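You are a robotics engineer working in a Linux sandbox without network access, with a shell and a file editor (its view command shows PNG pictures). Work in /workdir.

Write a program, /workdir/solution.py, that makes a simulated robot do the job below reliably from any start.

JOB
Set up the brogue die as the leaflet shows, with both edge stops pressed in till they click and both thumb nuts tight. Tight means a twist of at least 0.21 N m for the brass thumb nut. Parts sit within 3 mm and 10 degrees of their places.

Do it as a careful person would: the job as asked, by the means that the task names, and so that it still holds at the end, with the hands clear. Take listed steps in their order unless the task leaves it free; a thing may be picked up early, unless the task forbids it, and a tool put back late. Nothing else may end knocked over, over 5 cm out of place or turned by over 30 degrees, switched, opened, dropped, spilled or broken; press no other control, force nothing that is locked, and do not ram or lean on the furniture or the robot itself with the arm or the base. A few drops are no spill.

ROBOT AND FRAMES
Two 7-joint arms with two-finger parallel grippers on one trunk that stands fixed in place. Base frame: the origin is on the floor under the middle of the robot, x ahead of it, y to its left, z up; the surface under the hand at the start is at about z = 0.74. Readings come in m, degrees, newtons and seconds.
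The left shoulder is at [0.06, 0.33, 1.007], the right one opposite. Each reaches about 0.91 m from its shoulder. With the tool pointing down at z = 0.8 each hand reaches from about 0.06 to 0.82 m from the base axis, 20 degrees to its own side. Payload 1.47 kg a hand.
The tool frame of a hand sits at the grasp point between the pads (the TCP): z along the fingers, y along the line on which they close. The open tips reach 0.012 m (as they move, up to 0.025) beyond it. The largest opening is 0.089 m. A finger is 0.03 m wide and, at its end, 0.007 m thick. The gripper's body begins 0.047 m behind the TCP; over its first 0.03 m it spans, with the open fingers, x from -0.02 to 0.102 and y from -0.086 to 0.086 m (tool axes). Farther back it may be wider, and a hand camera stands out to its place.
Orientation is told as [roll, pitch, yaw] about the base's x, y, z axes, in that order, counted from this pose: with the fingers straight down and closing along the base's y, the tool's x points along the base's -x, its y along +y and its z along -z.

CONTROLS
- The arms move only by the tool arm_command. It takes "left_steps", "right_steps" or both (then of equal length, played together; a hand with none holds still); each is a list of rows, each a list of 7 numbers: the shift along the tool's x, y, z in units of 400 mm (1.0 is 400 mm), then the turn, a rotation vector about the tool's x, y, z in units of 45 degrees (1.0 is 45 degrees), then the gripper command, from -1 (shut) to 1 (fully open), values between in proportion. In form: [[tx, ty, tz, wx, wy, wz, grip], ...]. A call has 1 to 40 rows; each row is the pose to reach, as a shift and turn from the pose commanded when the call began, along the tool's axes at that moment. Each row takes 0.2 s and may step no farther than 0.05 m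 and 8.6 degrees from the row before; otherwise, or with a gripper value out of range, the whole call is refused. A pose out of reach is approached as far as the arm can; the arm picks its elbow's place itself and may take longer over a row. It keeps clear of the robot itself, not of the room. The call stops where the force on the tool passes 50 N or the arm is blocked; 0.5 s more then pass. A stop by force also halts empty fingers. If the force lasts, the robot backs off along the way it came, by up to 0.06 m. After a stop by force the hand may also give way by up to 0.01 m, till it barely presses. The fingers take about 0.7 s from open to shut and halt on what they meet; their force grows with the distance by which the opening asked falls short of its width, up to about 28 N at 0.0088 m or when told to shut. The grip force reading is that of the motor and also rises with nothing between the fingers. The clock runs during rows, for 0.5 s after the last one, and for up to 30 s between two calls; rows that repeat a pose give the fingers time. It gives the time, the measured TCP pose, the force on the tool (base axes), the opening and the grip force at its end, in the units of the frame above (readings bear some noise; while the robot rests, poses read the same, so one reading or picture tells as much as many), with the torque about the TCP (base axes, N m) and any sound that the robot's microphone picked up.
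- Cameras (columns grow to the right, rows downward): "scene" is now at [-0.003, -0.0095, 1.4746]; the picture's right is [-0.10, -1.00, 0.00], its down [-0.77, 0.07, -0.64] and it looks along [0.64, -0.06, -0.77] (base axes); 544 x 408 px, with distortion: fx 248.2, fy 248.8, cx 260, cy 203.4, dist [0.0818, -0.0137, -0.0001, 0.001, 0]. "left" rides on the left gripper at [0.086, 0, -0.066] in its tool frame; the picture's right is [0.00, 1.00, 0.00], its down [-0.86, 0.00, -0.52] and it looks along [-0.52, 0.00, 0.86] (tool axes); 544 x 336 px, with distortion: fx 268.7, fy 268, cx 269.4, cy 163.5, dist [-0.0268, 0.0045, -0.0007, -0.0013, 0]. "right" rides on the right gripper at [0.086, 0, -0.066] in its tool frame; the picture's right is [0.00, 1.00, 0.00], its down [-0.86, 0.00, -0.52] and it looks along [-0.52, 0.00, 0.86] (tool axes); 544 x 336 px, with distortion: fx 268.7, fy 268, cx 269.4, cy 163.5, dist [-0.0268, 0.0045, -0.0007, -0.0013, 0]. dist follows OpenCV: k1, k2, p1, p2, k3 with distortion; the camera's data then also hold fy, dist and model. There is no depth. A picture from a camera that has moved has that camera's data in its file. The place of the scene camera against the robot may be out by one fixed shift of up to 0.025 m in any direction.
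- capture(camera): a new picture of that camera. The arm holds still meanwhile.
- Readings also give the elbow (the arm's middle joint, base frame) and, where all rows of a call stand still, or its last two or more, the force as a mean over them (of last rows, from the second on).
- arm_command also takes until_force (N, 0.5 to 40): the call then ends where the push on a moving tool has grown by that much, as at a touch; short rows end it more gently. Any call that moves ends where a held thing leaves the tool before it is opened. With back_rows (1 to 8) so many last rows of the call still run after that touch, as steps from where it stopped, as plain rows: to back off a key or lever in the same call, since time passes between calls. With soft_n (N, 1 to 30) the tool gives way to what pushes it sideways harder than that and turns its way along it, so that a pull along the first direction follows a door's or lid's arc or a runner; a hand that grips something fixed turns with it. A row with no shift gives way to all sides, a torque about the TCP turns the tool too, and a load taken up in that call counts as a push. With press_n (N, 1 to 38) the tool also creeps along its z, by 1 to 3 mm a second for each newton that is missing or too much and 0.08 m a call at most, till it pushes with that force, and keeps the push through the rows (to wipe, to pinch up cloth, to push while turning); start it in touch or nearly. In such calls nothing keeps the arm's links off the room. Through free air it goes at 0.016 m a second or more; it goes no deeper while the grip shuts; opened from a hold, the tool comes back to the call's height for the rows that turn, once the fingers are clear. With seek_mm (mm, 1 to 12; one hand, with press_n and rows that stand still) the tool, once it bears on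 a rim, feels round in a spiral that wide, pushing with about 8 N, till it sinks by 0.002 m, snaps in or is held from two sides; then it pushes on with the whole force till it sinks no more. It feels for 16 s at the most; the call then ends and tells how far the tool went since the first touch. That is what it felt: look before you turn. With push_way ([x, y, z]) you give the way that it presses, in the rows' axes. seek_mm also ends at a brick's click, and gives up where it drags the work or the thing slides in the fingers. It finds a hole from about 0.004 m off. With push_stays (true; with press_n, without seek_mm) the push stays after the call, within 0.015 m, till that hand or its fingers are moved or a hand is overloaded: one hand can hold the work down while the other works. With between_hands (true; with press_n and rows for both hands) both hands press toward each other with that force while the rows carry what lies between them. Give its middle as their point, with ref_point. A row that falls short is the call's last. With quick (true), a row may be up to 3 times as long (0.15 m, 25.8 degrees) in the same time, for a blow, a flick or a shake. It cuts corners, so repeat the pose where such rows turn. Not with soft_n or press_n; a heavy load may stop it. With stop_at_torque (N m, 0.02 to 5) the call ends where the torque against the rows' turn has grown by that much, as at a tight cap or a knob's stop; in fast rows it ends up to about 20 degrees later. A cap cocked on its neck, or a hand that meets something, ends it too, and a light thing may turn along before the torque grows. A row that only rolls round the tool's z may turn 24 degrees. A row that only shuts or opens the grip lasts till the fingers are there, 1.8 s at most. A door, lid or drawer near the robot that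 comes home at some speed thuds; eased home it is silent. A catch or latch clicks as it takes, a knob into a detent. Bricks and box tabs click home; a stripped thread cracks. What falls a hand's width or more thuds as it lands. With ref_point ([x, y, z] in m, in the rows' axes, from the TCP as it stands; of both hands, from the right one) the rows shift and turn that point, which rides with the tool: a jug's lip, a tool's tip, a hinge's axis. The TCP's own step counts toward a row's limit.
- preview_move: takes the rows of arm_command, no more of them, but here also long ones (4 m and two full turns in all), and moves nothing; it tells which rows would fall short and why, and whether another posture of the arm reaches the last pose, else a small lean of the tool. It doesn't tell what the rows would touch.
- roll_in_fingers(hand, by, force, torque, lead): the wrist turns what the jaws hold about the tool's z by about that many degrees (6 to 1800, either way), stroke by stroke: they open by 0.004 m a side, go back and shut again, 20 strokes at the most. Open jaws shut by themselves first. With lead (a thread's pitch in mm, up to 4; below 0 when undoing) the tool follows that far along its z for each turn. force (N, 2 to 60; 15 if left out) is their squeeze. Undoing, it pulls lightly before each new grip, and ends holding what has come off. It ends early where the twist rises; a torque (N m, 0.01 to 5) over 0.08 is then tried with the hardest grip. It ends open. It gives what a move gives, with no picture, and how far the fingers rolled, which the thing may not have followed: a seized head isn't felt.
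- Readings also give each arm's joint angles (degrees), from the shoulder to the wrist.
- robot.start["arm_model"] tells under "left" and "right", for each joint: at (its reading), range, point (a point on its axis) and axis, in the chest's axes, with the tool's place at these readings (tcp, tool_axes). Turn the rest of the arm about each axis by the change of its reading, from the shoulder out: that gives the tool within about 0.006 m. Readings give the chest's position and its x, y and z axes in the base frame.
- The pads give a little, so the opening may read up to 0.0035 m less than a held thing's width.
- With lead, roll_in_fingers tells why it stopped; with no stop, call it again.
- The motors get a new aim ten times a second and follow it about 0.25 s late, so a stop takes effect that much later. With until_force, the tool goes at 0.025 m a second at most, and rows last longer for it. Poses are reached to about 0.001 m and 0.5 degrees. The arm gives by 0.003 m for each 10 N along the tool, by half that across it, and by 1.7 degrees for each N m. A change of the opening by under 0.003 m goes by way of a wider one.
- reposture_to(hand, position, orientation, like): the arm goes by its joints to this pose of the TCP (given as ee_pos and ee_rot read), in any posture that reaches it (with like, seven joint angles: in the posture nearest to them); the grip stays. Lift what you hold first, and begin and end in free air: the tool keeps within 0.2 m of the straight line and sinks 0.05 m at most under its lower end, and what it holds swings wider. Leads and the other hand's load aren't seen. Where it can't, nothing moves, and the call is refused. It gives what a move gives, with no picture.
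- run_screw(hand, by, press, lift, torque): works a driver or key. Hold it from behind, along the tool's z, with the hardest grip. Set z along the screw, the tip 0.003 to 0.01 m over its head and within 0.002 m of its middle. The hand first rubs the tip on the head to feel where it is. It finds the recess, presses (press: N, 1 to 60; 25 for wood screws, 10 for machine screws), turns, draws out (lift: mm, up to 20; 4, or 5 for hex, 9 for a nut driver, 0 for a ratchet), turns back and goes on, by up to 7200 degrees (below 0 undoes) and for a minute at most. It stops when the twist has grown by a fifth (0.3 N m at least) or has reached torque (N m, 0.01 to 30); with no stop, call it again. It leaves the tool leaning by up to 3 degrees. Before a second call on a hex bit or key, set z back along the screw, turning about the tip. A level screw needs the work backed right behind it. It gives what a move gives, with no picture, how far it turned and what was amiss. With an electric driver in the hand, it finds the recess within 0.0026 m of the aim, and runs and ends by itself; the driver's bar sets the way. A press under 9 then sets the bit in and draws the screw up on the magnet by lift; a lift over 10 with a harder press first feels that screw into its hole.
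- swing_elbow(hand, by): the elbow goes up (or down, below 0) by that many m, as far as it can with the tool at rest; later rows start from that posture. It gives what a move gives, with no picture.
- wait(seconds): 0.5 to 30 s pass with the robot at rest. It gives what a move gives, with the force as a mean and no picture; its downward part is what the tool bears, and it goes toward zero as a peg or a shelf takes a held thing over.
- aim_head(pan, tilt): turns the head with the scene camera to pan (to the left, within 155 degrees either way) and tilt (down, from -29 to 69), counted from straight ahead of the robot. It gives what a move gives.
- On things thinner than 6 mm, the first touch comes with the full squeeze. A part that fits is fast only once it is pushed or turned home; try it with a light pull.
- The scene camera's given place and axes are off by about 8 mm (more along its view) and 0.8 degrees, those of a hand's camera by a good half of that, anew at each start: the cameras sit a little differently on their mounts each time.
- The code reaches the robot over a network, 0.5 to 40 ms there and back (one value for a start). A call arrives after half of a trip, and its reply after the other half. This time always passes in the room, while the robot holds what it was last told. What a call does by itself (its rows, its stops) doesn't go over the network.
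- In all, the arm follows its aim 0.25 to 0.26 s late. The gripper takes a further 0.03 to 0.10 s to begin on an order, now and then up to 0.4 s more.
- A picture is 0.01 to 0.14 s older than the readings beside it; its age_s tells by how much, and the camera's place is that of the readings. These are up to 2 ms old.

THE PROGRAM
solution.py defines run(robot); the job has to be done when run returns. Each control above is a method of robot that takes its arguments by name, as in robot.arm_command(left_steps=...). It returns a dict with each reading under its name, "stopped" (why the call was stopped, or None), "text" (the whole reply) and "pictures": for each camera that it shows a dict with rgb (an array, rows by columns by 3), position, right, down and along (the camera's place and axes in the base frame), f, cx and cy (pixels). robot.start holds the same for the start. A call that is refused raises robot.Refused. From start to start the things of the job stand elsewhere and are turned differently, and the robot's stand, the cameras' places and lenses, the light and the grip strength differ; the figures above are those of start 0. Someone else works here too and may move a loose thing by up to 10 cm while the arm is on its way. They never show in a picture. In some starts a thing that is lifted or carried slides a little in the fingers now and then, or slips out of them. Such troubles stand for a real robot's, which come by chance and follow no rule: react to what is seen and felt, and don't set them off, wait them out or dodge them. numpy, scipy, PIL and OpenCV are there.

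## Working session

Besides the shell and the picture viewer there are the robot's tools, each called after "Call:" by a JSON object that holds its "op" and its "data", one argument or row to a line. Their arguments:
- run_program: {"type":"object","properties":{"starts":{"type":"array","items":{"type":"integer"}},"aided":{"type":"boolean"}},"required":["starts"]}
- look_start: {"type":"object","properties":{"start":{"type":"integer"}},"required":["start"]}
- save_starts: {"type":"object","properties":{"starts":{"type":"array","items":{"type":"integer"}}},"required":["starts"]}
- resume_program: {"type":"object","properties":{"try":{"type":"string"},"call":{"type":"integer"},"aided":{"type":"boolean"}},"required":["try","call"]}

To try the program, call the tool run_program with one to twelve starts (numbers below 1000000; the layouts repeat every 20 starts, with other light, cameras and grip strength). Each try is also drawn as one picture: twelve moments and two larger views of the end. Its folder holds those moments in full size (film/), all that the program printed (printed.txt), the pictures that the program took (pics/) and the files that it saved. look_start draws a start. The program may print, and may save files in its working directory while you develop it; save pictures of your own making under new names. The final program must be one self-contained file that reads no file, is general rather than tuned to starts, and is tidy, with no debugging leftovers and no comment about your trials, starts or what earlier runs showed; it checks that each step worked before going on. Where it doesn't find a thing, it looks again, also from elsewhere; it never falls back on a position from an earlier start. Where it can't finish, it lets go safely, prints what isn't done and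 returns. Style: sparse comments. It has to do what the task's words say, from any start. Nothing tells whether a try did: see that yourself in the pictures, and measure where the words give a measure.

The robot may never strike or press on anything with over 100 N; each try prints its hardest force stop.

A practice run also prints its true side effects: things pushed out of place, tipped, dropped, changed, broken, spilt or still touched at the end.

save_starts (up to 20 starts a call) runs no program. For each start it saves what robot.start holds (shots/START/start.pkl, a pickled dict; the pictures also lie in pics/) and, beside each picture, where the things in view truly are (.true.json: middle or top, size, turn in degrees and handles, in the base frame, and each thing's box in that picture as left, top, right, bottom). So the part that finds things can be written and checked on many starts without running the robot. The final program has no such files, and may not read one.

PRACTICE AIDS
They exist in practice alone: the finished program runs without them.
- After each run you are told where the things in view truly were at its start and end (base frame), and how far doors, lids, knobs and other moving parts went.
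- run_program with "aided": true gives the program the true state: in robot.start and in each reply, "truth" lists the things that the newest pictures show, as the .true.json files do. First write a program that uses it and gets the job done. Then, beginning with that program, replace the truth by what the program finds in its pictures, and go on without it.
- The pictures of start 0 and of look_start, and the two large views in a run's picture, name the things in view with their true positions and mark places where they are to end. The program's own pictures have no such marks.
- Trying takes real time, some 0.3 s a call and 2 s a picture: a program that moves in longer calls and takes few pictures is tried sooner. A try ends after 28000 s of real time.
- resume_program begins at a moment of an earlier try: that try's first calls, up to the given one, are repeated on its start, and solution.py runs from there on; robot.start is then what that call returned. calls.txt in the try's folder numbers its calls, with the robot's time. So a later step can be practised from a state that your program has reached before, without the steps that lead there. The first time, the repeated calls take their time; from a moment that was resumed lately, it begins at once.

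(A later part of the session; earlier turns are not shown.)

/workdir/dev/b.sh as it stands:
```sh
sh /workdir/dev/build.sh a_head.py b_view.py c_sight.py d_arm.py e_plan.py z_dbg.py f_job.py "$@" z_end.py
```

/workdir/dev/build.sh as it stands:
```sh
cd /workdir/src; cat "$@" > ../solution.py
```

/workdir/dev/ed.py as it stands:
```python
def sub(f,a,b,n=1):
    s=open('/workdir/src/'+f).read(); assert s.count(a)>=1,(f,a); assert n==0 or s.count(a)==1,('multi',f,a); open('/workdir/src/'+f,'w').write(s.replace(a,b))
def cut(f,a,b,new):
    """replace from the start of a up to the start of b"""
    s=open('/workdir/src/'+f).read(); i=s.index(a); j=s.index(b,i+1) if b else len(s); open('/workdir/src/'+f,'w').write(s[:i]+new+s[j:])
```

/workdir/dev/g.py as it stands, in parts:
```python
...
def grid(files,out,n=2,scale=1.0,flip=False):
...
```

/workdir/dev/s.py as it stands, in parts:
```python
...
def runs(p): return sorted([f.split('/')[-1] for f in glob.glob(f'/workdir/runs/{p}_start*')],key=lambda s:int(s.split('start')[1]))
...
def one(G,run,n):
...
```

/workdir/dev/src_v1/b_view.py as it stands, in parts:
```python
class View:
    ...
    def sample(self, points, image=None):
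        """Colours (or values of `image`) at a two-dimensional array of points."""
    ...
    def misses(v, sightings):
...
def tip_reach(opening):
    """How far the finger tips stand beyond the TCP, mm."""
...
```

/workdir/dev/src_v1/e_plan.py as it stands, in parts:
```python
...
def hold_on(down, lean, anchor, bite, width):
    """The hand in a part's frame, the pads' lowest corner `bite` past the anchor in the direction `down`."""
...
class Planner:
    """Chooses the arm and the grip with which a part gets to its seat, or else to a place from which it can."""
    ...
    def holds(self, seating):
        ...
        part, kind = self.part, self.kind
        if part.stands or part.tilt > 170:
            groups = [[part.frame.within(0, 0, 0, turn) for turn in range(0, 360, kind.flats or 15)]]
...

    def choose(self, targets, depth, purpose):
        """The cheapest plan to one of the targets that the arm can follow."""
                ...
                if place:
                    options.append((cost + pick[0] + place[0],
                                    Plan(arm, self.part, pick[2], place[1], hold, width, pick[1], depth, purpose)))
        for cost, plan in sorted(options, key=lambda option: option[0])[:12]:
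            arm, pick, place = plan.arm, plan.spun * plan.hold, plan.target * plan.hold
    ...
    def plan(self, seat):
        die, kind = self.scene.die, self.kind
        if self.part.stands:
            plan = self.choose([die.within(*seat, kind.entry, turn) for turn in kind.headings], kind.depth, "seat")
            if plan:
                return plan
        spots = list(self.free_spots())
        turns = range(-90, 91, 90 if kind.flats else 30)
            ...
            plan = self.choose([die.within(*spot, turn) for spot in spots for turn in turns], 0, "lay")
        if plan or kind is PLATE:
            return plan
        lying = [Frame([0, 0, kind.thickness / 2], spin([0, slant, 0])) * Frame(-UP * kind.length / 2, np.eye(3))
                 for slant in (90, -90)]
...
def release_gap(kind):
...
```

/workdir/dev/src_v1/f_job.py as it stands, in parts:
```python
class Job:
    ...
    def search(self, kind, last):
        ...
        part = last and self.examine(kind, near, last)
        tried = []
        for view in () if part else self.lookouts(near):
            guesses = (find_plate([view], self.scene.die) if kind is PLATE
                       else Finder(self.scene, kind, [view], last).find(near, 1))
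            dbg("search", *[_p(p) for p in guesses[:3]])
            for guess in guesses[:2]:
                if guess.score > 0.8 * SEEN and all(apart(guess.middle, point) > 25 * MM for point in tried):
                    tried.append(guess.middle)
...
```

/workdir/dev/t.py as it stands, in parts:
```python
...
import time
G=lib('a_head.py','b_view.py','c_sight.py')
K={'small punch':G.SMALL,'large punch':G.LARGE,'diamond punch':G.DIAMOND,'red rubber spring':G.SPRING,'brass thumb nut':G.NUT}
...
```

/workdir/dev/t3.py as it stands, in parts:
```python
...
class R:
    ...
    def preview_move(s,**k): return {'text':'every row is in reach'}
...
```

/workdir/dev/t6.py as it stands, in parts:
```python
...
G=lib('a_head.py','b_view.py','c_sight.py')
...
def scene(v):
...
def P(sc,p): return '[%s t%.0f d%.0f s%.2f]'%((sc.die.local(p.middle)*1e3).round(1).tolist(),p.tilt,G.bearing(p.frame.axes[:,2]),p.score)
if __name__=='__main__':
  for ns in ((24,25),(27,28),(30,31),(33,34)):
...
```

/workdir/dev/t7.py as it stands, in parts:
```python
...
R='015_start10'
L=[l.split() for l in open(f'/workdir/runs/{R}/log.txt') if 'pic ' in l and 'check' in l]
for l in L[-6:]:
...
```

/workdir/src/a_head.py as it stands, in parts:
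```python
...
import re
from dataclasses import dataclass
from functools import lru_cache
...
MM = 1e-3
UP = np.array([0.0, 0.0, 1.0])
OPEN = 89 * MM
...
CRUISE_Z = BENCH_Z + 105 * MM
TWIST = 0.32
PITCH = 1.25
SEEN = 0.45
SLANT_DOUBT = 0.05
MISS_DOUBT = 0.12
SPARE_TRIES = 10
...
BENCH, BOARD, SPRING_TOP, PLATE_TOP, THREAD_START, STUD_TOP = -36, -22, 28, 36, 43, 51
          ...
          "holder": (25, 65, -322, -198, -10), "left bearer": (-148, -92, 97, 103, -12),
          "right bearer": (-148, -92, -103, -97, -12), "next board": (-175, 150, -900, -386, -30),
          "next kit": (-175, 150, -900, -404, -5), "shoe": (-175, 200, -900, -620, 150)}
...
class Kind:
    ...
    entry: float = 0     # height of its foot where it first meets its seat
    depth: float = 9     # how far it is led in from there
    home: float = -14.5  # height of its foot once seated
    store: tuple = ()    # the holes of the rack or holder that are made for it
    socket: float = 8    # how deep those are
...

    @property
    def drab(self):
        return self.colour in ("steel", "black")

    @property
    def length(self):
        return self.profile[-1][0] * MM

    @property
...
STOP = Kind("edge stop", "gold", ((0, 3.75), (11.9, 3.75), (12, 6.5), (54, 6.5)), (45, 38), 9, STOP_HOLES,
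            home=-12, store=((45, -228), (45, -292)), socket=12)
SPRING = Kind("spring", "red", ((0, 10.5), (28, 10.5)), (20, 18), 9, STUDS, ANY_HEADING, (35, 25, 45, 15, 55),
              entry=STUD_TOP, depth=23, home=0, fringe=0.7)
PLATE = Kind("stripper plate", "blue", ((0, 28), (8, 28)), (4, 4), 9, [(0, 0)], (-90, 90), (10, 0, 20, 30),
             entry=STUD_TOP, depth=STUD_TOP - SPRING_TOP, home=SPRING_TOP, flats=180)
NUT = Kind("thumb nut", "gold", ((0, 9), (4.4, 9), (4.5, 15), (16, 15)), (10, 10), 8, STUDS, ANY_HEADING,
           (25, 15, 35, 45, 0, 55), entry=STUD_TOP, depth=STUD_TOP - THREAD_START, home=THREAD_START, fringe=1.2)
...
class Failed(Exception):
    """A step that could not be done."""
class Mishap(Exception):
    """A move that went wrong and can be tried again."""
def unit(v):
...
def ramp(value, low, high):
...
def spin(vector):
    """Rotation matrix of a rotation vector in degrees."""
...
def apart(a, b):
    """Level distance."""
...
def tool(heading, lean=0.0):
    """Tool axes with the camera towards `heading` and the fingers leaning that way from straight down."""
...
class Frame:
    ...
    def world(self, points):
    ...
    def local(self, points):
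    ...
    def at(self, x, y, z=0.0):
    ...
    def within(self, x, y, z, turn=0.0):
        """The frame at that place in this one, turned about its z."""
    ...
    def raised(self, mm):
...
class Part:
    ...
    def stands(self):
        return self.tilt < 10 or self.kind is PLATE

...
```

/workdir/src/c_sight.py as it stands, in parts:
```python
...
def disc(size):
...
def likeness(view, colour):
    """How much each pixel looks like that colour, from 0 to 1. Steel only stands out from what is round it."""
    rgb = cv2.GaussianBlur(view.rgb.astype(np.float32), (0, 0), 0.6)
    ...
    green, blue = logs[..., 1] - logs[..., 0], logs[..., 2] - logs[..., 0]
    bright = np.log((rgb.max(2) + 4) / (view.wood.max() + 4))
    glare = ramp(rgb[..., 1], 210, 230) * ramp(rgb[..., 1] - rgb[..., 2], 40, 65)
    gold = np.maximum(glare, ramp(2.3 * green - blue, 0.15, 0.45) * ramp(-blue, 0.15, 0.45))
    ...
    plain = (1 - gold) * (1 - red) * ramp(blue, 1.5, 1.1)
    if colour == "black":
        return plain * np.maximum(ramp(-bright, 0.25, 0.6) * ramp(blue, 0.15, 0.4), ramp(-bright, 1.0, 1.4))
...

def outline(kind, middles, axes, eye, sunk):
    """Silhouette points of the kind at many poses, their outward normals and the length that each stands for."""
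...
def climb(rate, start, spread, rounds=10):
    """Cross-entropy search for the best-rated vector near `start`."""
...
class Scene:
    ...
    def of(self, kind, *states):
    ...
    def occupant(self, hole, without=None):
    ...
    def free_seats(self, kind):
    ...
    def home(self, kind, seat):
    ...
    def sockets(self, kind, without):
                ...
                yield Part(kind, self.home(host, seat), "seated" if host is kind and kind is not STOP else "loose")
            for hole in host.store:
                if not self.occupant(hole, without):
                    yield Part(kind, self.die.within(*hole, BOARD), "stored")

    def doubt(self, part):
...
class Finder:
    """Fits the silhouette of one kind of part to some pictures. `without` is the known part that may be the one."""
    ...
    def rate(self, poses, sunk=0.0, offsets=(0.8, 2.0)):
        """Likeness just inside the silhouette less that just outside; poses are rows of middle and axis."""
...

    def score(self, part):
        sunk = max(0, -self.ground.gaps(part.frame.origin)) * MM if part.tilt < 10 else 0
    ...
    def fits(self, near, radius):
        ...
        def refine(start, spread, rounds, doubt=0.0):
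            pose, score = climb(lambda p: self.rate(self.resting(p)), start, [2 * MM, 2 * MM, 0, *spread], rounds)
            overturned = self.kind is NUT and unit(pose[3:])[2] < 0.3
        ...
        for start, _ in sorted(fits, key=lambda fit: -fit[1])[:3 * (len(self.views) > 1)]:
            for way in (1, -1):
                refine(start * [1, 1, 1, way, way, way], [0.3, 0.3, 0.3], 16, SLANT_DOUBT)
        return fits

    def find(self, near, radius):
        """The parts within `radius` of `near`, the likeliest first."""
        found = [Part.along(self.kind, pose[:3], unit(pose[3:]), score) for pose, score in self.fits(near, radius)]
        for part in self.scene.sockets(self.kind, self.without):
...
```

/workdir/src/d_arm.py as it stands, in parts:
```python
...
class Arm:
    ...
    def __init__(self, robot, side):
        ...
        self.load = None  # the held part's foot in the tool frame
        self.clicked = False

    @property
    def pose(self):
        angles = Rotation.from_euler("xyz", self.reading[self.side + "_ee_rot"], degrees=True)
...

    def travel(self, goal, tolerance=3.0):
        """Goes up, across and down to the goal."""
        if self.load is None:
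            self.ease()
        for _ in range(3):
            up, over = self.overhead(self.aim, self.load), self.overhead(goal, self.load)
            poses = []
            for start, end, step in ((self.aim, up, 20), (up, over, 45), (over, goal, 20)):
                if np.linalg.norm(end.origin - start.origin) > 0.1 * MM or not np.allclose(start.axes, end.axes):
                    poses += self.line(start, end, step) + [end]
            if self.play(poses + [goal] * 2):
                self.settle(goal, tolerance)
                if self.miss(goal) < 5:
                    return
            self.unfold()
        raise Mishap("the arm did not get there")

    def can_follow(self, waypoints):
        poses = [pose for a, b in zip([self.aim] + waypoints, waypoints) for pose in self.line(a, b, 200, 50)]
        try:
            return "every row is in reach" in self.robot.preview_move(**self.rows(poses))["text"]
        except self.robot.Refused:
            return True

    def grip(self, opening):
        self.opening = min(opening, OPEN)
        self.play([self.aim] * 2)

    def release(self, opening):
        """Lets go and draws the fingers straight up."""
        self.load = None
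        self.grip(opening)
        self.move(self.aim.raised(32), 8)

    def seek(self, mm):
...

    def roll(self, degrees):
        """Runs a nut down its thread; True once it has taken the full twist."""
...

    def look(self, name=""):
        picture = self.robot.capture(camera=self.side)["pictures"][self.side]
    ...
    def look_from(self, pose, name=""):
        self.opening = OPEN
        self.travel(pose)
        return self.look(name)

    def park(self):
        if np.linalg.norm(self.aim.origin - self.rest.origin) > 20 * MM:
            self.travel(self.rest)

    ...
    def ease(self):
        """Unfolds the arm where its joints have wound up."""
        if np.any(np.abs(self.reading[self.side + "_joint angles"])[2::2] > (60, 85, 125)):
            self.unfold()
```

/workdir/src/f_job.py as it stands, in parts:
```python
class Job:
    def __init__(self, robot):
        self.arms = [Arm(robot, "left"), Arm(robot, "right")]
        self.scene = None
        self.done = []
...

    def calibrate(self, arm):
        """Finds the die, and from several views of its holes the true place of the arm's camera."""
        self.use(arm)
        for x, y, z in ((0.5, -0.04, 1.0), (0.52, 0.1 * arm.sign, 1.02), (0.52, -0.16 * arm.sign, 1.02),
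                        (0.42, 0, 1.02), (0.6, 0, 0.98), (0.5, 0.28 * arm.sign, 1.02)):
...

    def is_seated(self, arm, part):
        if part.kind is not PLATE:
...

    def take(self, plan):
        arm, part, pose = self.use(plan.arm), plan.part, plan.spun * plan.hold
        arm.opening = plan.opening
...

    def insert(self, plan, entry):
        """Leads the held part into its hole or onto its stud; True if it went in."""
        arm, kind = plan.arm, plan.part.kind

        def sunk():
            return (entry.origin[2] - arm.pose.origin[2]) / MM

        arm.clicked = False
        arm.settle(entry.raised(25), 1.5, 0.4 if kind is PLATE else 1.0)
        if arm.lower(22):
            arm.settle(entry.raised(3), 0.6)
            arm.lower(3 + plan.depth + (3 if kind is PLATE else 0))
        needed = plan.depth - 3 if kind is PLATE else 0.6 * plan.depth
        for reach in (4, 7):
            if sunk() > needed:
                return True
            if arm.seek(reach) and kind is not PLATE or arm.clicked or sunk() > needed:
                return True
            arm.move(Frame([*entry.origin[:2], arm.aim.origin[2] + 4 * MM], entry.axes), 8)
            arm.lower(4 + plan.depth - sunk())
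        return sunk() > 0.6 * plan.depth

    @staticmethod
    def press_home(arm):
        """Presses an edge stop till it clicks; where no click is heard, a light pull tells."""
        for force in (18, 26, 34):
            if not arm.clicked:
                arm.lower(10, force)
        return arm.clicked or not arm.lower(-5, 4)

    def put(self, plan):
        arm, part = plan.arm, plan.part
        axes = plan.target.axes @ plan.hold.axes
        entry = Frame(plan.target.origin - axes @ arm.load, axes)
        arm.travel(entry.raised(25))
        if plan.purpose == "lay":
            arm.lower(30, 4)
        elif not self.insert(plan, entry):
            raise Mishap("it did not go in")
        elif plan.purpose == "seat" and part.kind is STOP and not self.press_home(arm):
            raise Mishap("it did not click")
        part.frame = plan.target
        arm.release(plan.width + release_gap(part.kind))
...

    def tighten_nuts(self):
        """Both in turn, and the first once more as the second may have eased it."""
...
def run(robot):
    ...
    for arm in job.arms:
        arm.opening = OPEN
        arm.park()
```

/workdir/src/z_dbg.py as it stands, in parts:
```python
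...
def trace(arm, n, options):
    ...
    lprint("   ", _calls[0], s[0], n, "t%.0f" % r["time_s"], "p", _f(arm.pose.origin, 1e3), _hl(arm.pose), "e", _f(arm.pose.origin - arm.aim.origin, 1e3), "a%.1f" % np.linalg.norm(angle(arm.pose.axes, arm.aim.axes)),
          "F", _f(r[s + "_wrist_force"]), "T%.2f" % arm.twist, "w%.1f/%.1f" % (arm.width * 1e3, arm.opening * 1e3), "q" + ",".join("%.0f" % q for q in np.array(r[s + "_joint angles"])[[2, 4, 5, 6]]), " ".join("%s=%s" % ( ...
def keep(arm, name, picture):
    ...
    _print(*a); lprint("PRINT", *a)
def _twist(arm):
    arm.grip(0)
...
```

View /workdir/dev/v.png

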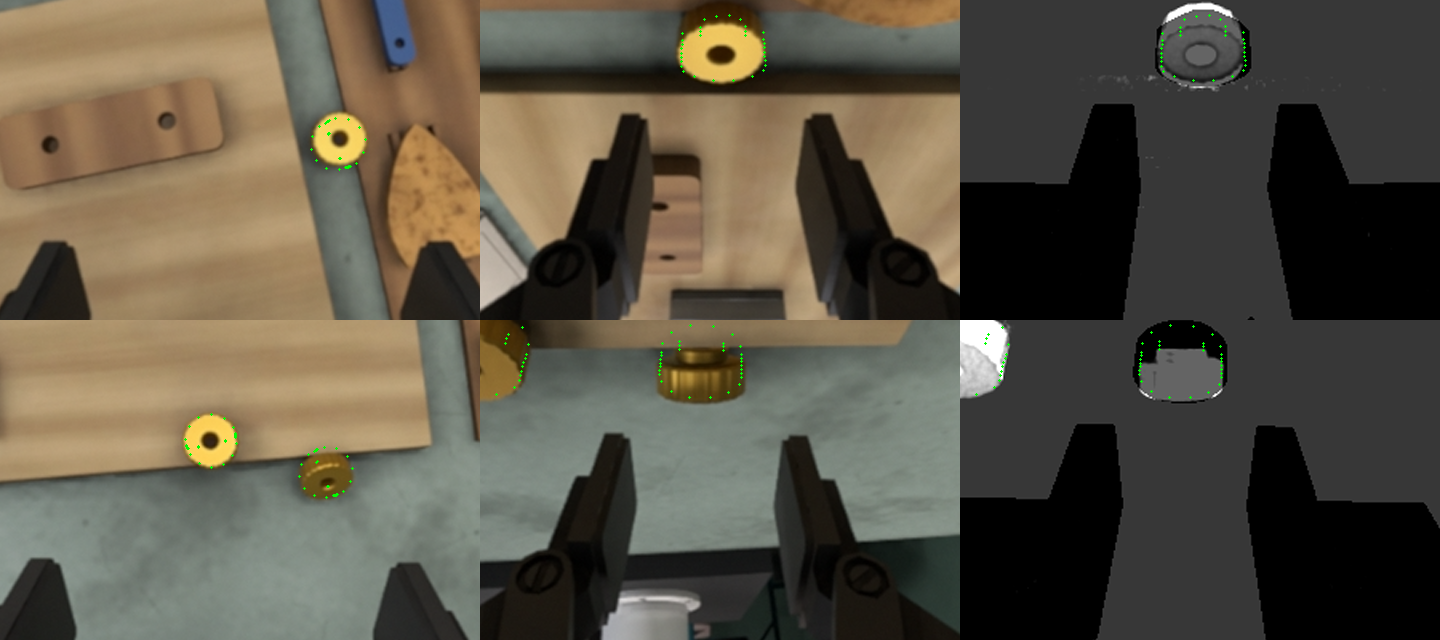

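```bash
cd /workdir/dev; grep -A3 "examine thumb.-181\|examine thumb.16.5" ../runs/016_start2[48]/log.txt | grep "plan" | cut -c1-150; cat > t9.py <<'E'
from t6 import *
import time
# all examine pairs with truth, per kind
def pairs(pat):
    for R in runs(pat):
        L=open(f'/workdir/runs/{R}/log.txt').read()
        for a,b,k,c in re.findall(r'pic (\d+) near\n(?:    \d.*\n)*    pic (\d+) near\n  # examine (\w+)\[([-\d.,]+)',L):
            yield R,int(a),int(b),k,np.array(eval(c))
KK={'small':G.SMALL,'large':G.LARGE,'diamond':G.DIAMOND,'edge':G.STOP,'spring':G.SPRING,'thumb':G.NUT}
def test(pat,kinds):
    for R,a,b,k,c in pairs(pat):
        if k not in kinds: continue
        vs=[one(G,R,a),one(G,R,b)]; sc=scene(vs[0]); kind=KK[k]; c=sc.die.world(c*1e-3)
        last=min(sc.of(kind,'loose'),key=lambda p:np.linalg.norm(p.middle-c),default=None)
        T=[t for t in (vs[1].d['truth'] or [])+(vs[0].d['truth'] or []) if k in t['name']]
        if not T: continue
        t=min(T,key=lambda t:np.linalg.norm(np.array(t['centre'])-c)); t0=time.time()
        ps=G.Finder(sc,kind,vs,last).find(c,0.05)
        p=ps[0]
        print(R[4:],a,k,'true tilt',t.get('tilt'),'e',((p.middle-t['centre'])*1e3).round(1).tolist(),P(sc,p),'%.1fs'%(time.time()-t0))
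if __name__=='__main__': test(sys.argv[1],sys.argv[2:])
E
python3 t9.py 016 thumb
```

```text
../runs/016_start24/log.txt-  # plan lay right cost 21 h-90 l-14 -> h0 l-35 [-140. -320.  -22.] open 44.0 33 True
../runs/016_start28/log.txt-  # plan lay right cost 41 h3 l-22 -> h-0 l-25 [-210. -240.  -36.] open 44.0 3 True
start21 50 thumb true tilt 0 e [0.2, -0.2, 0.0] [[-218.7, -181.2, -28.0] t0 d0 s0.87] 3.4s
start21 54 thumb true tilt 0 e [0.0, 0.1, 0.0] [[-80.0, -181.0, -14.0] t0 d0 s0.85] 3.9s
start24 58 thumb true tilt 3 e [-1.1, -1.2, 5.3] [[16.5, -384.9, -22.5] t21 d90 s0.72] 3.6s
start24 61 thumb true tilt 0 e [-0.7, 0.1, -0.1] [[-146.1, -319.4, -14.0] t0 d0 s0.82] 3.7s
start24 65 thumb true tilt 0 e [-154.7, -148.6, -65.1] [[-155.0, -265.0, -14.0] t0 d0 s0.83] 4.3s
start28 48 thumb true tilt 52 e [-0.8, -0.3, -4.6] [[-181.3, -295.3, -27.2] t5 d123 s0.75] 4.0s
start28 51 thumb true tilt 0 e [-0.3, -0.4, -0.4] [[-197.9, -240.3, -28.0] t0 d0 s0.90] 3.4s
start28 55 thumb true tilt 0 e [-0.1, -0.0, -0.4] [[-158.6, -231.0, -14.0] t0 d0 s0.82] 4.0s
start36 51 thumb true tilt 0 e [0.1, 0.2, -0.1] [[101.1, -265.2, -13.8] t1 d160 s0.80] 3.7s
start36 54 thumb true tilt 0 e [-0.1, -0.3, -0.2] [[95.7, -327.7, -14.0] t0 d0 s0.93] 4.1s
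start36 56 thumb true tilt 0 e [0.0, 0.3, -0.2] [[95.9, -327.1, -14.0] t0 d0 s0.79] 4.2s
start36 60 thumb true tilt 0 e [0.1, 0.4, -0.2] [[104.2, -122.0, -14.0] t0 d0 s0.70] 4.4s
start36 63 thumb true tilt 0 e [101.5, -12.2, -65.2] [[101.6, -128.6, -14.0] t0 d0 s0.91] 4.4s
start36 65 thumb true tilt 0 e [101.6, -11.6, -65.2] [[101.7, -128.0, -14.0] t0 d0 s0.74] 3.9s
start38 48 thumb true tilt 0 e [0.2, 0.4, 0.2] [[-186.8, -312.9, -27.8] t1 d-40 s0.75] 3.9s
start38 52 thumb true tilt 0 e [-0.5, 0.4, 0.4] [[-155.5, -225.9, -13.6] t2 d-39 s0.65] 3.7s
```

```bash
cd /workdir/dev; python3 - <<'E'
from t6 import *
v=one(G,'016_start24',58); D=v.die
X,Y=np.meshgrid(np.arange(200,-220,-.5),np.arange(-300,-480,-.5),indexing='ij')
ims=[]
for n in (58,59):
  v=one(G,'016_start24',n)
  for z in (-36,-30):
    im=np.clip(v.sample(D.world(np.stack([X,Y,0*X+z],-1)*1e-3)),0,255).astype(np.uint8)[...,::-1].copy()
    for y in (-360,-386,-404): cv2.line(im,(int((-300-y)*2),0),(int((-300-y)*2),839),(0,255,0),1)
    ims.append(im[150:650])
grid(ims,'v.png',4)
E
```

```text
(no output)
```

View /workdir/dev/v.png

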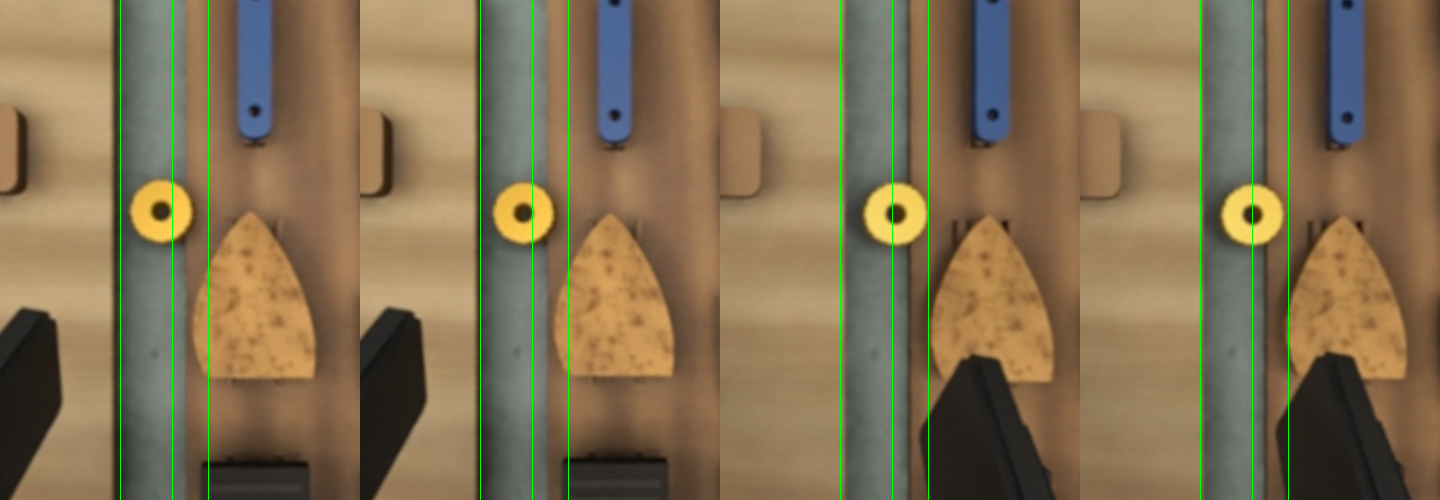

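```bash
cd /workdir/dev; python3 - <<'E'
from ed import *
sub('a_head.py','"next board": (-175, 150, -900, -386, -30)','"next board": (-175, 150, -900, -394, -31)')
sub('a_head.py','TWIST = 0.32','TWIST = 0.33')
sub('a_head.py','''    depth: float = 9     # how far it is led in from there
''','''    depth: float = 9     # how far it is led in from there
    snag: float = 5      # how far it must get to be past all on which it can catch
''')
sub('a_head.py','entry=STUD_TOP, depth=23, home=0, fringe=0.7)','entry=STUD_TOP, depth=25, snag=21, home=0, fringe=0.7)')
sub('a_head.py','depth=STUD_TOP - SPRING_TOP, home=SPRING_TOP','depth=STUD_TOP - SPRING_TOP, snag=20, home=SPRING_TOP')
# sight
cut('c_sight.py','    if colour == "black":','def outline(','''    if colour in ("gold", "red"):
        return gold if colour == "gold" else red
    ground = cv2.medianBlur(view.rgb, 35 if colour == "steel" else 61) + 4.0
    tint = np.log(ground[..., 2] / ground[..., 0] * (view.wood[0] + 4) / (view.wood[2] + 4))
    shade = np.log(ground.max(2) / (rgb.max(2) + 4))
    # On wood only the hue counts, as a shadow would pass for a part.
    on_wood, off_wood = ramp(blue - tint, 0.1, 0.22), ramp(tint, 0.25, 0.45)
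    if colour == "black":
        return plain * np.maximum(on_wood * ramp(shade, 0.2, 0.5), ramp(shade, 0.9 - 0.55 * off_wood, 1.3 - 0.55 * off_wood))
    on_blue = ramp(tint - blue, 0.3, 0.5) * (tint > 1.1)
    steel = np.max([on_wood, off_wood * ramp(np.abs(shade), 0.07, 0.25), on_blue], 0)
    return cv2.morphologyEx(plain * steel, cv2.MORPH_CLOSE, disc(5))


''')
sub('c_sight.py','''    bright = np.log((rgb.max(2) + 4) / (view.wood.max() + 4))
''','')
sub('c_sight.py','Steel only stands out from what is round it.','Steel and black are told from what is round them.')
sub('c_sight.py','''            for hole in host.store:
                if not self.occupant(hole, without):
''','''                if kind is SPRING:
                    yield Part(kind, self.home(kind, seat).raised(PLATE_TOP))
            for hole in host.store:
                if not self.occupant(hole, without):
''')
sub('c_sight.py','''    def score(self, part):''','''    def bore(self, poses):
        """How dark the middle of the nearer end is against the face round it."""
        axes, turn = unit(poses[:, None, 3:]), np.radians(np.arange(0, 360, 45))[:, None]
        side = unit(np.cross(axes + 1e-6, UP))
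        spokes, total = side * np.cos(turn) + np.cross(axes, side) * np.sin(turn), 0
        for view, image in zip(self.views, self.maps):
            facing = np.sign((axes * (view.position - poses[:, None, :3])).sum(-1, keepdims=True))
            end = poses[:, None, :3] + axes * facing * self.kind.length / 2
            inner, outer = (view.sample(end + spokes * radius * MM, image)[..., 2] for radius in (2.5, 5.5))
            total += ramp(outer - inner, 0, 0.5).mean(1)
        return total / len(self.views)

    def fit(self, poses):
        poses = self.resting(poses)
        return 0.75 * self.rate(poses) + 0.25 * self.bore(poses) if self.kind is NUT else self.rate(poses)

    def score(self, part):''')
sub('c_sight.py','climb(lambda p: self.rate(self.resting(p)), start,','climb(self.fit, start,')
sub('c_sight.py','''            for way in (1, -1):
                refine(start * [1, 1, 1, way, way, way], [0.3, 0.3, 0.3], 16, SLANT_DOUBT)
        return fits''','''            for way in (1, -1):
                refine(start * [1, 1, 1, way, way, way], [0.3, 0.3, 0.3], 16, SLANT_DOUBT)
        if fits and self.kind is NUT and len(self.views) > 1:
            middle = max(fits, key=lambda fit: fit[1])[0][:3]
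            for turn in range(0, 360, 60):
                refine(np.r_[middle, spin(UP * turn) @ unit([1, 0, 1])], [0.2, 0.2, 0.2], 12, SLANT_DOUBT)
        return fits''')
# arm
sub('d_arm.py','''        self.clicked = False

''','''        self.clicked = False
        self.other = None

''')
sub('d_arm.py','''    @property
    def twist(self):
        return self.reading[self.side + "_ft_torque"][2]
''','''    @property
    def joints(self):
        return np.array(self.reading[self.side + "_joint angles"])

    @property
    def parked(self):
        return np.linalg.norm(self.aim.origin - self.rest.origin) < 20 * MM
''')
sub('z_dbg.py','arm.twist','r[s + "_ft_torque"][2]')
cut('z_dbg.py','def _twist',None,'')
sub('d_arm.py','np.abs(self.reading[self.side + "_joint angles"])[2::2]','np.abs(self.joints[2::2])')
sub('d_arm.py','''        if np.linalg.norm(self.aim.origin - self.rest.origin) > 20 * MM:
''','''        if not self.parked:
''')
cut('d_arm.py','    def travel(','    def grip(','''    def travel(self, goal, tolerance=3.0):
        """Goes up, across and down to the goal, the other arm out of the way."""
        if goal is not self.rest:
            self.other.park()
        if self.load is None:
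            self.ease()
        for attempt in range(3):
            if attempt:
                self.unfold()
            up, over = self.overhead(self.aim, self.load), self.overhead(goal, self.load)
            poses = []
            for start, end, step in ((self.aim, up, 20), (up, over, 45), (over, goal, 20)):
                if np.linalg.norm(end.origin - start.origin) > 0.1 * MM or not np.allclose(start.axes, end.axes):
                    poses += self.line(start, end, step) + [end]
            if self.play(poses + [goal] * 2):
                self.settle(goal, tolerance)
                if self.miss(goal) < 5:
                    return
        raise Mishap("the arm did not get there")

    def can_follow(self, waypoints):
        self.other.park()
        self.ease()
        poses = [pose for a, b in zip([self.aim] + waypoints, waypoints) for pose in self.line(a, b, 200, 50)]
        try:
            text = self.robot.preview_move(**self.rows(poses))["text"]
            if "every row" not in text: dbg("preview", text[:200].replace("\\n", " "))
            return "every row is in reach" in text
        except self.robot.Refused:
            return True

''')
cut('d_arm.py','    def roll(','    def look(','''    def turn(self, degrees, step, **options):
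        """Turns the hand about its own axis, the way a nut tightens."""
        angles = np.linspace(0, degrees, int(abs(degrees) / step) + 2)[1:]
        self.play([self.aim.within(0, 0, 0, turn) for turn in angles], **options)

    def roll(self, degrees):
        """Runs a nut down its thread, and brings the wrist back to the middle of its range."""
        self.reading = self.robot.roll_in_fingers(hand=self.side, by=degrees, torque=TWIST, lead=PITCH)
        self.aim, self.opening = self.pose, self.width
        trace(self, 0, {})
        self.turn(self.sign * self.joints[6], 15)

    def wring(self):
        """Turns a nut slowly with the hardest grip; True if it took the full twist."""
        self.grip(0)
        self.turn(14, 0.4, stop_at_torque=TWIST)
        return "torque grew" in self.stopped

''')
sub('d_arm.py','''        self.opening = OPEN
        self.travel(pose)
        return self.look(name)''','''        """A picture from the pose, or from as near to it as the arm gets."""
        self.opening = OPEN
        with suppress(Mishap):
            self.travel(pose)
        return self.look(name)''')
sub('a_head.py','from dataclasses','from contextlib import suppress\nfrom dataclasses')
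# plan
sub('e_plan.py','''                    options.append((cost + pick[0] + place[0],''','''                    options.append((cost + pick[0] + place[0] + 20 * arm.parked,''')
cut('e_plan.py','''        for cost, plan in sorted(options''','''            over = ''','''        tried = []
        for cost, plan in sorted(options, key=lambda option: option[0]):
            arm, pick, place = plan.arm, plan.spun * plan.hold, plan.target * plan.hold
            tried.append(arm)
            if tried.count(arm) > 10:
                continue
''')
sub('e_plan.py','''        if self.part.stands:
            plan = self.choose([die.within(*seat, kind.entry, turn) for turn in kind.headings], kind.depth, "seat")
            if plan:
                return plan
''','''        if kind is PLATE or self.part.stands and self.scene.doubt(self.part) < 2 * MISS_DOUBT:
            plan = self.choose([die.within(*seat, kind.entry, turn) for turn in kind.headings], kind.depth, "seat")
            if plan or kind is PLATE:
                return plan
''')
sub('e_plan.py','''        if plan or kind is PLATE:
            return plan
        lying''','''        if plan:
            return plan
        lying''')
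sub('a_head.py','return self.tilt < 10 or self.kind is PLATE','return self.tilt < 10')
sub('e_plan.py','if part.stands or part.tilt > 170:','if part.stands or part.tilt > 170 or kind is PLATE:')
# job
cut('f_job.py','        self.scene = None','    def calibrate(','''        self.arms[1].other, self.arms[0].other = self.arms
        self.scene = None
        self.done = []

    def nearer(self, point):
        return min(self.arms, key=lambda arm: apart(arm.shoulder, point))

''')
sub('f_job.py','        self.use(arm)\n','')
sub('f_job.py','self.use(plan.arm)','plan.arm')
cut('f_job.py','    def insert(','    def tighten_nuts(','''    def insert(self, plan, entry):
        """Leads the held part into its hole or onto its stud; True if it went in."""
        arm, kind = plan.arm, plan.part.kind
        snag = min(kind.snag, plan.depth - 2)

        def sunk():
            return (entry.origin[2] - arm.pose.origin[2]) / MM

        arm.clicked = False
        arm.settle(entry.raised(25), 1.5, 0.4 if kind is PLATE else 1.0)
        if arm.lower(22):
            arm.settle(entry.raised(3), 0.6)
            arm.lower(3 + plan.depth + (3 if kind is PLATE else 0))
        for reach in (4, 7):
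            if sunk() > snag:
                break
            if arm.seek(reach) and kind not in (SPRING, PLATE) or arm.clicked:
                return True
            if sunk() < snag:
                arm.move(Frame([*entry.origin[:2], arm.aim.origin[2] + 4 * MM], entry.axes), 8)
                arm.lower(4 + plan.depth - sunk())
        if kind is SPRING and sunk() > plan.depth + 3:
            arm.lower(plan.depth - sunk())
        return sunk() > 0.6 * snag

    def put(self, plan):
        arm, part = plan.arm, plan.part
        axes = plan.target.axes @ plan.hold.axes
        entry = Frame(plan.target.origin - axes @ arm.load, axes)
        arm.travel(entry.raised(25))
        if plan.purpose == "lay":
            arm.lower(35, 4)
        elif not self.insert(plan, entry):
            raise Mishap("it did not go in")
        elif plan.purpose == "seat" and part.kind is STOP and not arm.clicked:
            arm.lower(10, 15)
        part.frame = plan.target
        arm.release(plan.width + release_gap(part.kind))

    def recover(self, plan):
        """Puts back what is still held; what fell is noted as lying under the hand."""
        arm, part = plan.arm, plan.part
        part.state = "loose"
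        if part.frame is plan.part_was:
            self.scene.misses.append(Part(part.kind, part.frame))
        if arm.load is not None:
            with suppress(Mishap):
                if arm.width > 2.5 * MM:
                    arm.travel((plan.spun * plan.hold).raised(25), 1.0)
                    arm.lower(35, 4)
            x, y, _ = self.scene.die.local(arm.pose.world(arm.load)) / MM
            part.frame = self.scene.die.within(x, y, BOARD)
            arm.release(plan.opening)

    def carry(self, plan, seat):
        """Carries out the plan, and makes sure that a part that was to be seated is."""
        part = plan.part
        self.take(plan)
        self.put(plan)
        if plan.purpose == "seat":
            part.frame = self.scene.home(part.kind, seat)
            if not self.is_seated(plan.arm, part):
                raise Mishap("it is not home")
            part.state = "seated"

    def install(self, kind):
        """Fills all seats of the kind, keeping to one part till that is seated."""
        scene, part = self.scene, None
        for _ in range(len(kind.seats) + SPARE_TRIES):
            seats = scene.free_seats(kind)
            if not seats:
                return
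            if part is None or part.state == "seated":
                part = next(iter(sorted(scene.of(kind, "loose"), key=lambda part: part.middle[1])
                                 + scene.of(kind, "stored")), None)
            if part is None or part.state == "loose":
                part = self.locate(kind, part)
            if part.state == "seated":
                continue
            seat = min(seats, key=lambda seat: apart(scene.die.at(*seat), part.middle) > 5 * MM)
            dbg("PART", _p(part), seat)
            plan = Planner(scene, self.arms, part).plan(seat)
            if plan is None:
                raise Failed(f"a {kind.name} lies where it cannot be gripped")
            try:
                self.carry(plan, seat)
            except Mishap as mishap:
                print(f"{kind.name}: {mishap}; looking again")
                self.recover(plan)
        if scene.free_seats(kind):
            raise Failed(f"a {kind.name} could not be put in its place")

    def tighten(self, nut):
        """Runs the nut down with the hand upright over it; True if it took the full twist at the plate."""
        die, arm = self.scene.die, self.nearer(nut.middle)
        rise = 4 + tip_reach(NUT.thickness)
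        pose = Frame(nut.frame.origin, tool(arm.facing(nut.middle))).raised(rise)
        lowest = die.at(0, 0, PLATE_TOP + rise - 1)[2]
        arm.opening = NUT.thickness + 10 * MM
        arm.travel(pose.raised(20), 0.7)
        tight = False
        for _ in range(6 if arm.lower(20) else 0):
            tight = arm.wring()
            if tight or arm.width < NUT.thickness / 2:
                break
            arm.roll(900)
            arm.move(Frame([*pose.origin[:2], max(arm.aim.origin[2], lowest)], pose.axes))
        arm.release(NUT.thickness + 10 * MM)
        x, y, _ = die.local(nut.middle) / MM
        nut.frame = die.within(x, y, PLATE_TOP)
        finder = Finder(self.scene, NUT, [self.view_of(arm, nut)], nut)
        down, up = (finder.score(Part(NUT, die.within(x, y, z))) for z in (PLATE_TOP, THREAD_START))
        dbg("nut down %.2f up %.2f" % (down, up), tight)
        return tight and down > max(up, SEEN / 2)

''')
sub('f_job.py','''        if part.frame is plan.part_was:
''','''        if np.allclose(part.frame.origin, plan.spun.origin):
''')
cut('f_job.py','    def is_seated(','    def take(','''    @staticmethod
    def press_home(arm, stop):
        """Presses on an edge stop's top with the shut fingers."""
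        pose = stop.frame * hold_on(-UP, STOP.leans[0], STOP.length / MM, 0, 0)
        arm.grip(0)
        arm.travel(pose.raised(10), 1.0)
        arm.lower(19, 25)
        arm.move(pose.raised(30), 8)

    def is_seated(self, arm, part):
        if part.kind is STOP:
            if not arm.clicked:
                self.press_home(arm, part)
            return arm.clicked
        if part.kind is PLATE:
            seen = self.examine(PLATE, part.middle, part)
            return seen is not None and seen.tilt < 1.5 and np.linalg.norm(seen.middle - part.middle) < 3 * MM
        return self.sees(self.view_of(arm, part), part)

''')
sub('f_job.py','''        arm.opening = OPEN
        arm.park()
''','''        arm.opening = OPEN
        with suppress(Mishap):
            arm.park()
''')
E
sh b.sh; python3 t9.py 016 thumb diamond large edge | cut -c1-120; python3 t.py | grep diamond | cut -c1-160; cat > t10.py <<'E'
from t9 import *
for R in runs(sys.argv[1]):
    L=open(f'/workdir/runs/{R}/log.txt').read(); out=[]
    for n,k,c,s in re.findall(r'pic (\d+) check\n  # sees (\w+)\[([-\d.,]+).*\] ([-\d.]+)',L):
        if k not in sys.argv[2:]: continue
        v=one(G,R,int(n)); sc=scene(v); kind=KK[k]; c=sc.die.world(np.array(eval(c))*1e-3)
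        p=min(sc.of(kind),key=lambda p:np.linalg.norm(p.middle-c)); F=G.Finder(sc,kind,[v],p)
        empty=[F.score(G.Part(kind,sc.home(kind,s))) for s in sc.free_seats(kind) if G.apart(sc.die.at(*s),c)>.005 and v.sees(sc.die.at(*s,30),10)]
        out.append('%s %.2f(%s)'%(k[:3],F.score(p),'%.2f'%max(empty) if empty else ''))
    print(R,*out)
E
python3 t10.py 016 diamond small
```

```text
start21 32 large true tilt 0 e [-0.1, 0.1, 0.5] [[15.0, 318.0, 2.5] t0 d0 s0.75] 2.9s
start21 50 thumb true tilt 0 e [0.2, -0.2, 0.0] [[-218.7, -181.2, -28.0] t0 d0 s0.90] 5.2s
start21 54 thumb true tilt 0 e [0.0, 0.1, 0.0] [[-80.0, -181.0, -14.0] t0 d0 s0.88] 5.1s
start24 58 thumb true tilt 3 e [-0.4, -0.0, 0.4] [[17.2, -383.7, -27.5] t0 d0 s0.82] 5.1s
start24 61 thumb true tilt 0 e [-0.7, 0.1, -0.1] [[-146.1, -319.4, -14.0] t0 d0 s0.87] 5.2s
start24 65 thumb true tilt 0 e [-154.7, -148.6, -65.1] [[-155.0, -265.0, -14.0] t0 d0 s0.87] 5.1s
start28 48 thumb true tilt 52 e [0.6, -0.0, 0.7] [[-179.9, -295.0, -21.9] t53 d-180 s0.77] 4.8s
start28 51 thumb true tilt 0 e [-0.3, -0.4, -0.4] [[-197.9, -240.3, -28.0] t0 d0 s0.93] 5.1s
start28 55 thumb true tilt 0 e [-0.1, -0.0, -0.4] [[-158.6, -231.0, -14.0] t0 d0 s0.87] 5.1s
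start29 34 diamond true tilt 0 e [-0.4, -0.1, -0.4] [[-0.0, -88.0, 10.0] t0 d0 s1.00] 4.8s
start36 51 thumb true tilt 0 e [-0.2, 0.4, -0.2] [[100.7, -265.0, -14.0] t0 d0 s0.85] 5.1s
start36 54 thumb true tilt 0 e [-0.1, -0.3, -0.2] [[95.7, -327.7, -14.0] t0 d0 s0.95] 4.9s
start36 56 thumb true tilt 0 e [0.1, 0.3, -0.2] [[95.9, -327.1, -14.0] t0 d0 s0.84] 5.2s
start36 60 thumb true tilt 0 e [0.1, 0.4, -0.2] [[104.2, -122.0, -14.0] t0 d0 s0.78] 4.9s
start36 63 thumb true tilt 0 e [101.5, -12.2, -65.2] [[101.6, -128.6, -14.0] t0 d0 s0.93] 5.0s
start36 65 thumb true tilt 0 e [101.6, -11.6, -65.2] [[101.7, -128.0, -14.0] t0 d0 s0.80] 4.4s
start38 48 thumb true tilt 0 e [0.1, 0.5, -0.0] [[-187.0, -312.8, -28.0] t0 d0 s0.81] 4.7s
start38 52 thumb true tilt 0 e [-0.2, 0.5, -0.0] [[-155.2, -225.8, -14.0] t0 d0 s0.72] 4.5s
start16 diamond -61.9,26.1,-17.0 tilt 90 yaw -85.0 | e[-0.8, -1.6, 0.5] t90 d-175 s0.70 e[17.0, -0.0, 19.5] t0 d0 s0.27 3.3s
start17 diamond -76.0,31.0,-8.2 tilt 66 yaw -107.0 | e[-0.5, -0.1, 0.2] t70 d163 s0.64 e[17.3, -5.8, -8.3] t90 d-26 s0.29 4.7s
start19 diamond -76.1,29.8,-7.8 tilt 66 yaw -101.0 | e[0.0, -0.1, -0.3] t70 d168 s0.64 e[17.0, 0.6, 7.8] t90 d-173 s0.21 4.8s
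start19 diamond -70.4,312.8,-7.8 tilt 90 yaw -121.0 | e[0.7, -0.2, -0.7] t90 d149 s0.79 e[14.8, -8.8, -0.7] t90 d-31 s0.49 4.9s
start20 diamond -81.0,23.8,-3.9 tilt 57 yaw -97.0 | e[-0.4, 0.3, -0.8] t57 d171 s0.62 e[-17.7, 0.6, 5.4] t90 d-177 s0.31 4.9s
016_start21 sma 0.81(0.42) sma 0.68(0.39) sma 0.61(0.41) sma 0.54(0.40) sma 0.55(0.43) sma 0.58() dia 0.82() dia 0.77()
016_start24 sma 0.81(0.38) sma 0.81(0.38) sma 0.78(0.38) sma 0.57(0.48) sma 0.60(0.48) sma 0.61() dia 0.80() dia 0.74()
016_start28 sma 0.83(0.36) sma 0.89(0.39) sma 0.85(0.41) sma 0.64(0.46) sma 0.62(0.44) sma 0.68() dia 0.73() dia 0.75()
016_start29 sma 0.77(0.35) sma 0.73(0.38) sma 0.70(0.40) sma 0.50(0.47) sma 0.50(0.44) sma 0.55() dia 0.82() dia 0.87()
016_start36 sma 0.81(0.34) sma 0.83(0.35) sma 0.85(0.35) sma 0.62(0.59) sma 0.69(0.60) sma 0.64() dia 0.80() dia 0.75()
016_start38 sma 0.72(0.31) sma 0.73(0.32) sma 0.78(0.31) sma 0.52(0.49) sma 0.58(0.46) sma 0.54() dia 0.85() dia 0.85()
```

```bash
cd /workdir; ls; ls dev dev/src runs; wc -l dev/src/*; cat dev/b.sh
```

```text
dev
pics
runs
shots
solution.py
src
start0
dev:
an1.py
an2.py
b.sh
ba.py
base.py
build.sh
cal011.pkl
corr0.npy
ed.py
g.py
kin.py
lay.py
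ov.py
prof.py
r_a.png
r_b.png
s.py
s_a.png
src_v1
sum.py
t.py
t10.py
t2.py
t3.py
t4.py
t5.py
t6.py
t7.py
t8.py
t9.py
u.py
v.png
v2.png

runs:
002_start1
003_start0
004_start0
005_start0
006_start0
007_start0
008_start0
009_start0
010_start10
010_start18
010_start4
010_start8
011_start1
011_start11
011_start12
011_start13
011_start14
011_start15
011_start2
011_start3
011_start5
011_start6
011_start7
011_start9
012_start16
012_start17
012_start19
012_start20
012_start23
014_start10
015_start10
016_start21
016_start24
016_start28
016_start29
016_start36
016_start38
sh /workdir/dev/build.sh a_head.py b_view.py c_sight.py d_arm.py e_plan.py z_dbg.py f_job.py "$@" z_end.pyls: cannot access 'dev/src': No such file or directory
wc: 'dev/src/*': No such file or directory
```

```bash
cd /workdir; cat dev/src/a_head.py dev/src/b_view.py
```

```text
cat: dev/src/a_head.py: No such file or directory
cat: dev/src/b_view.py: No such file or directory
```

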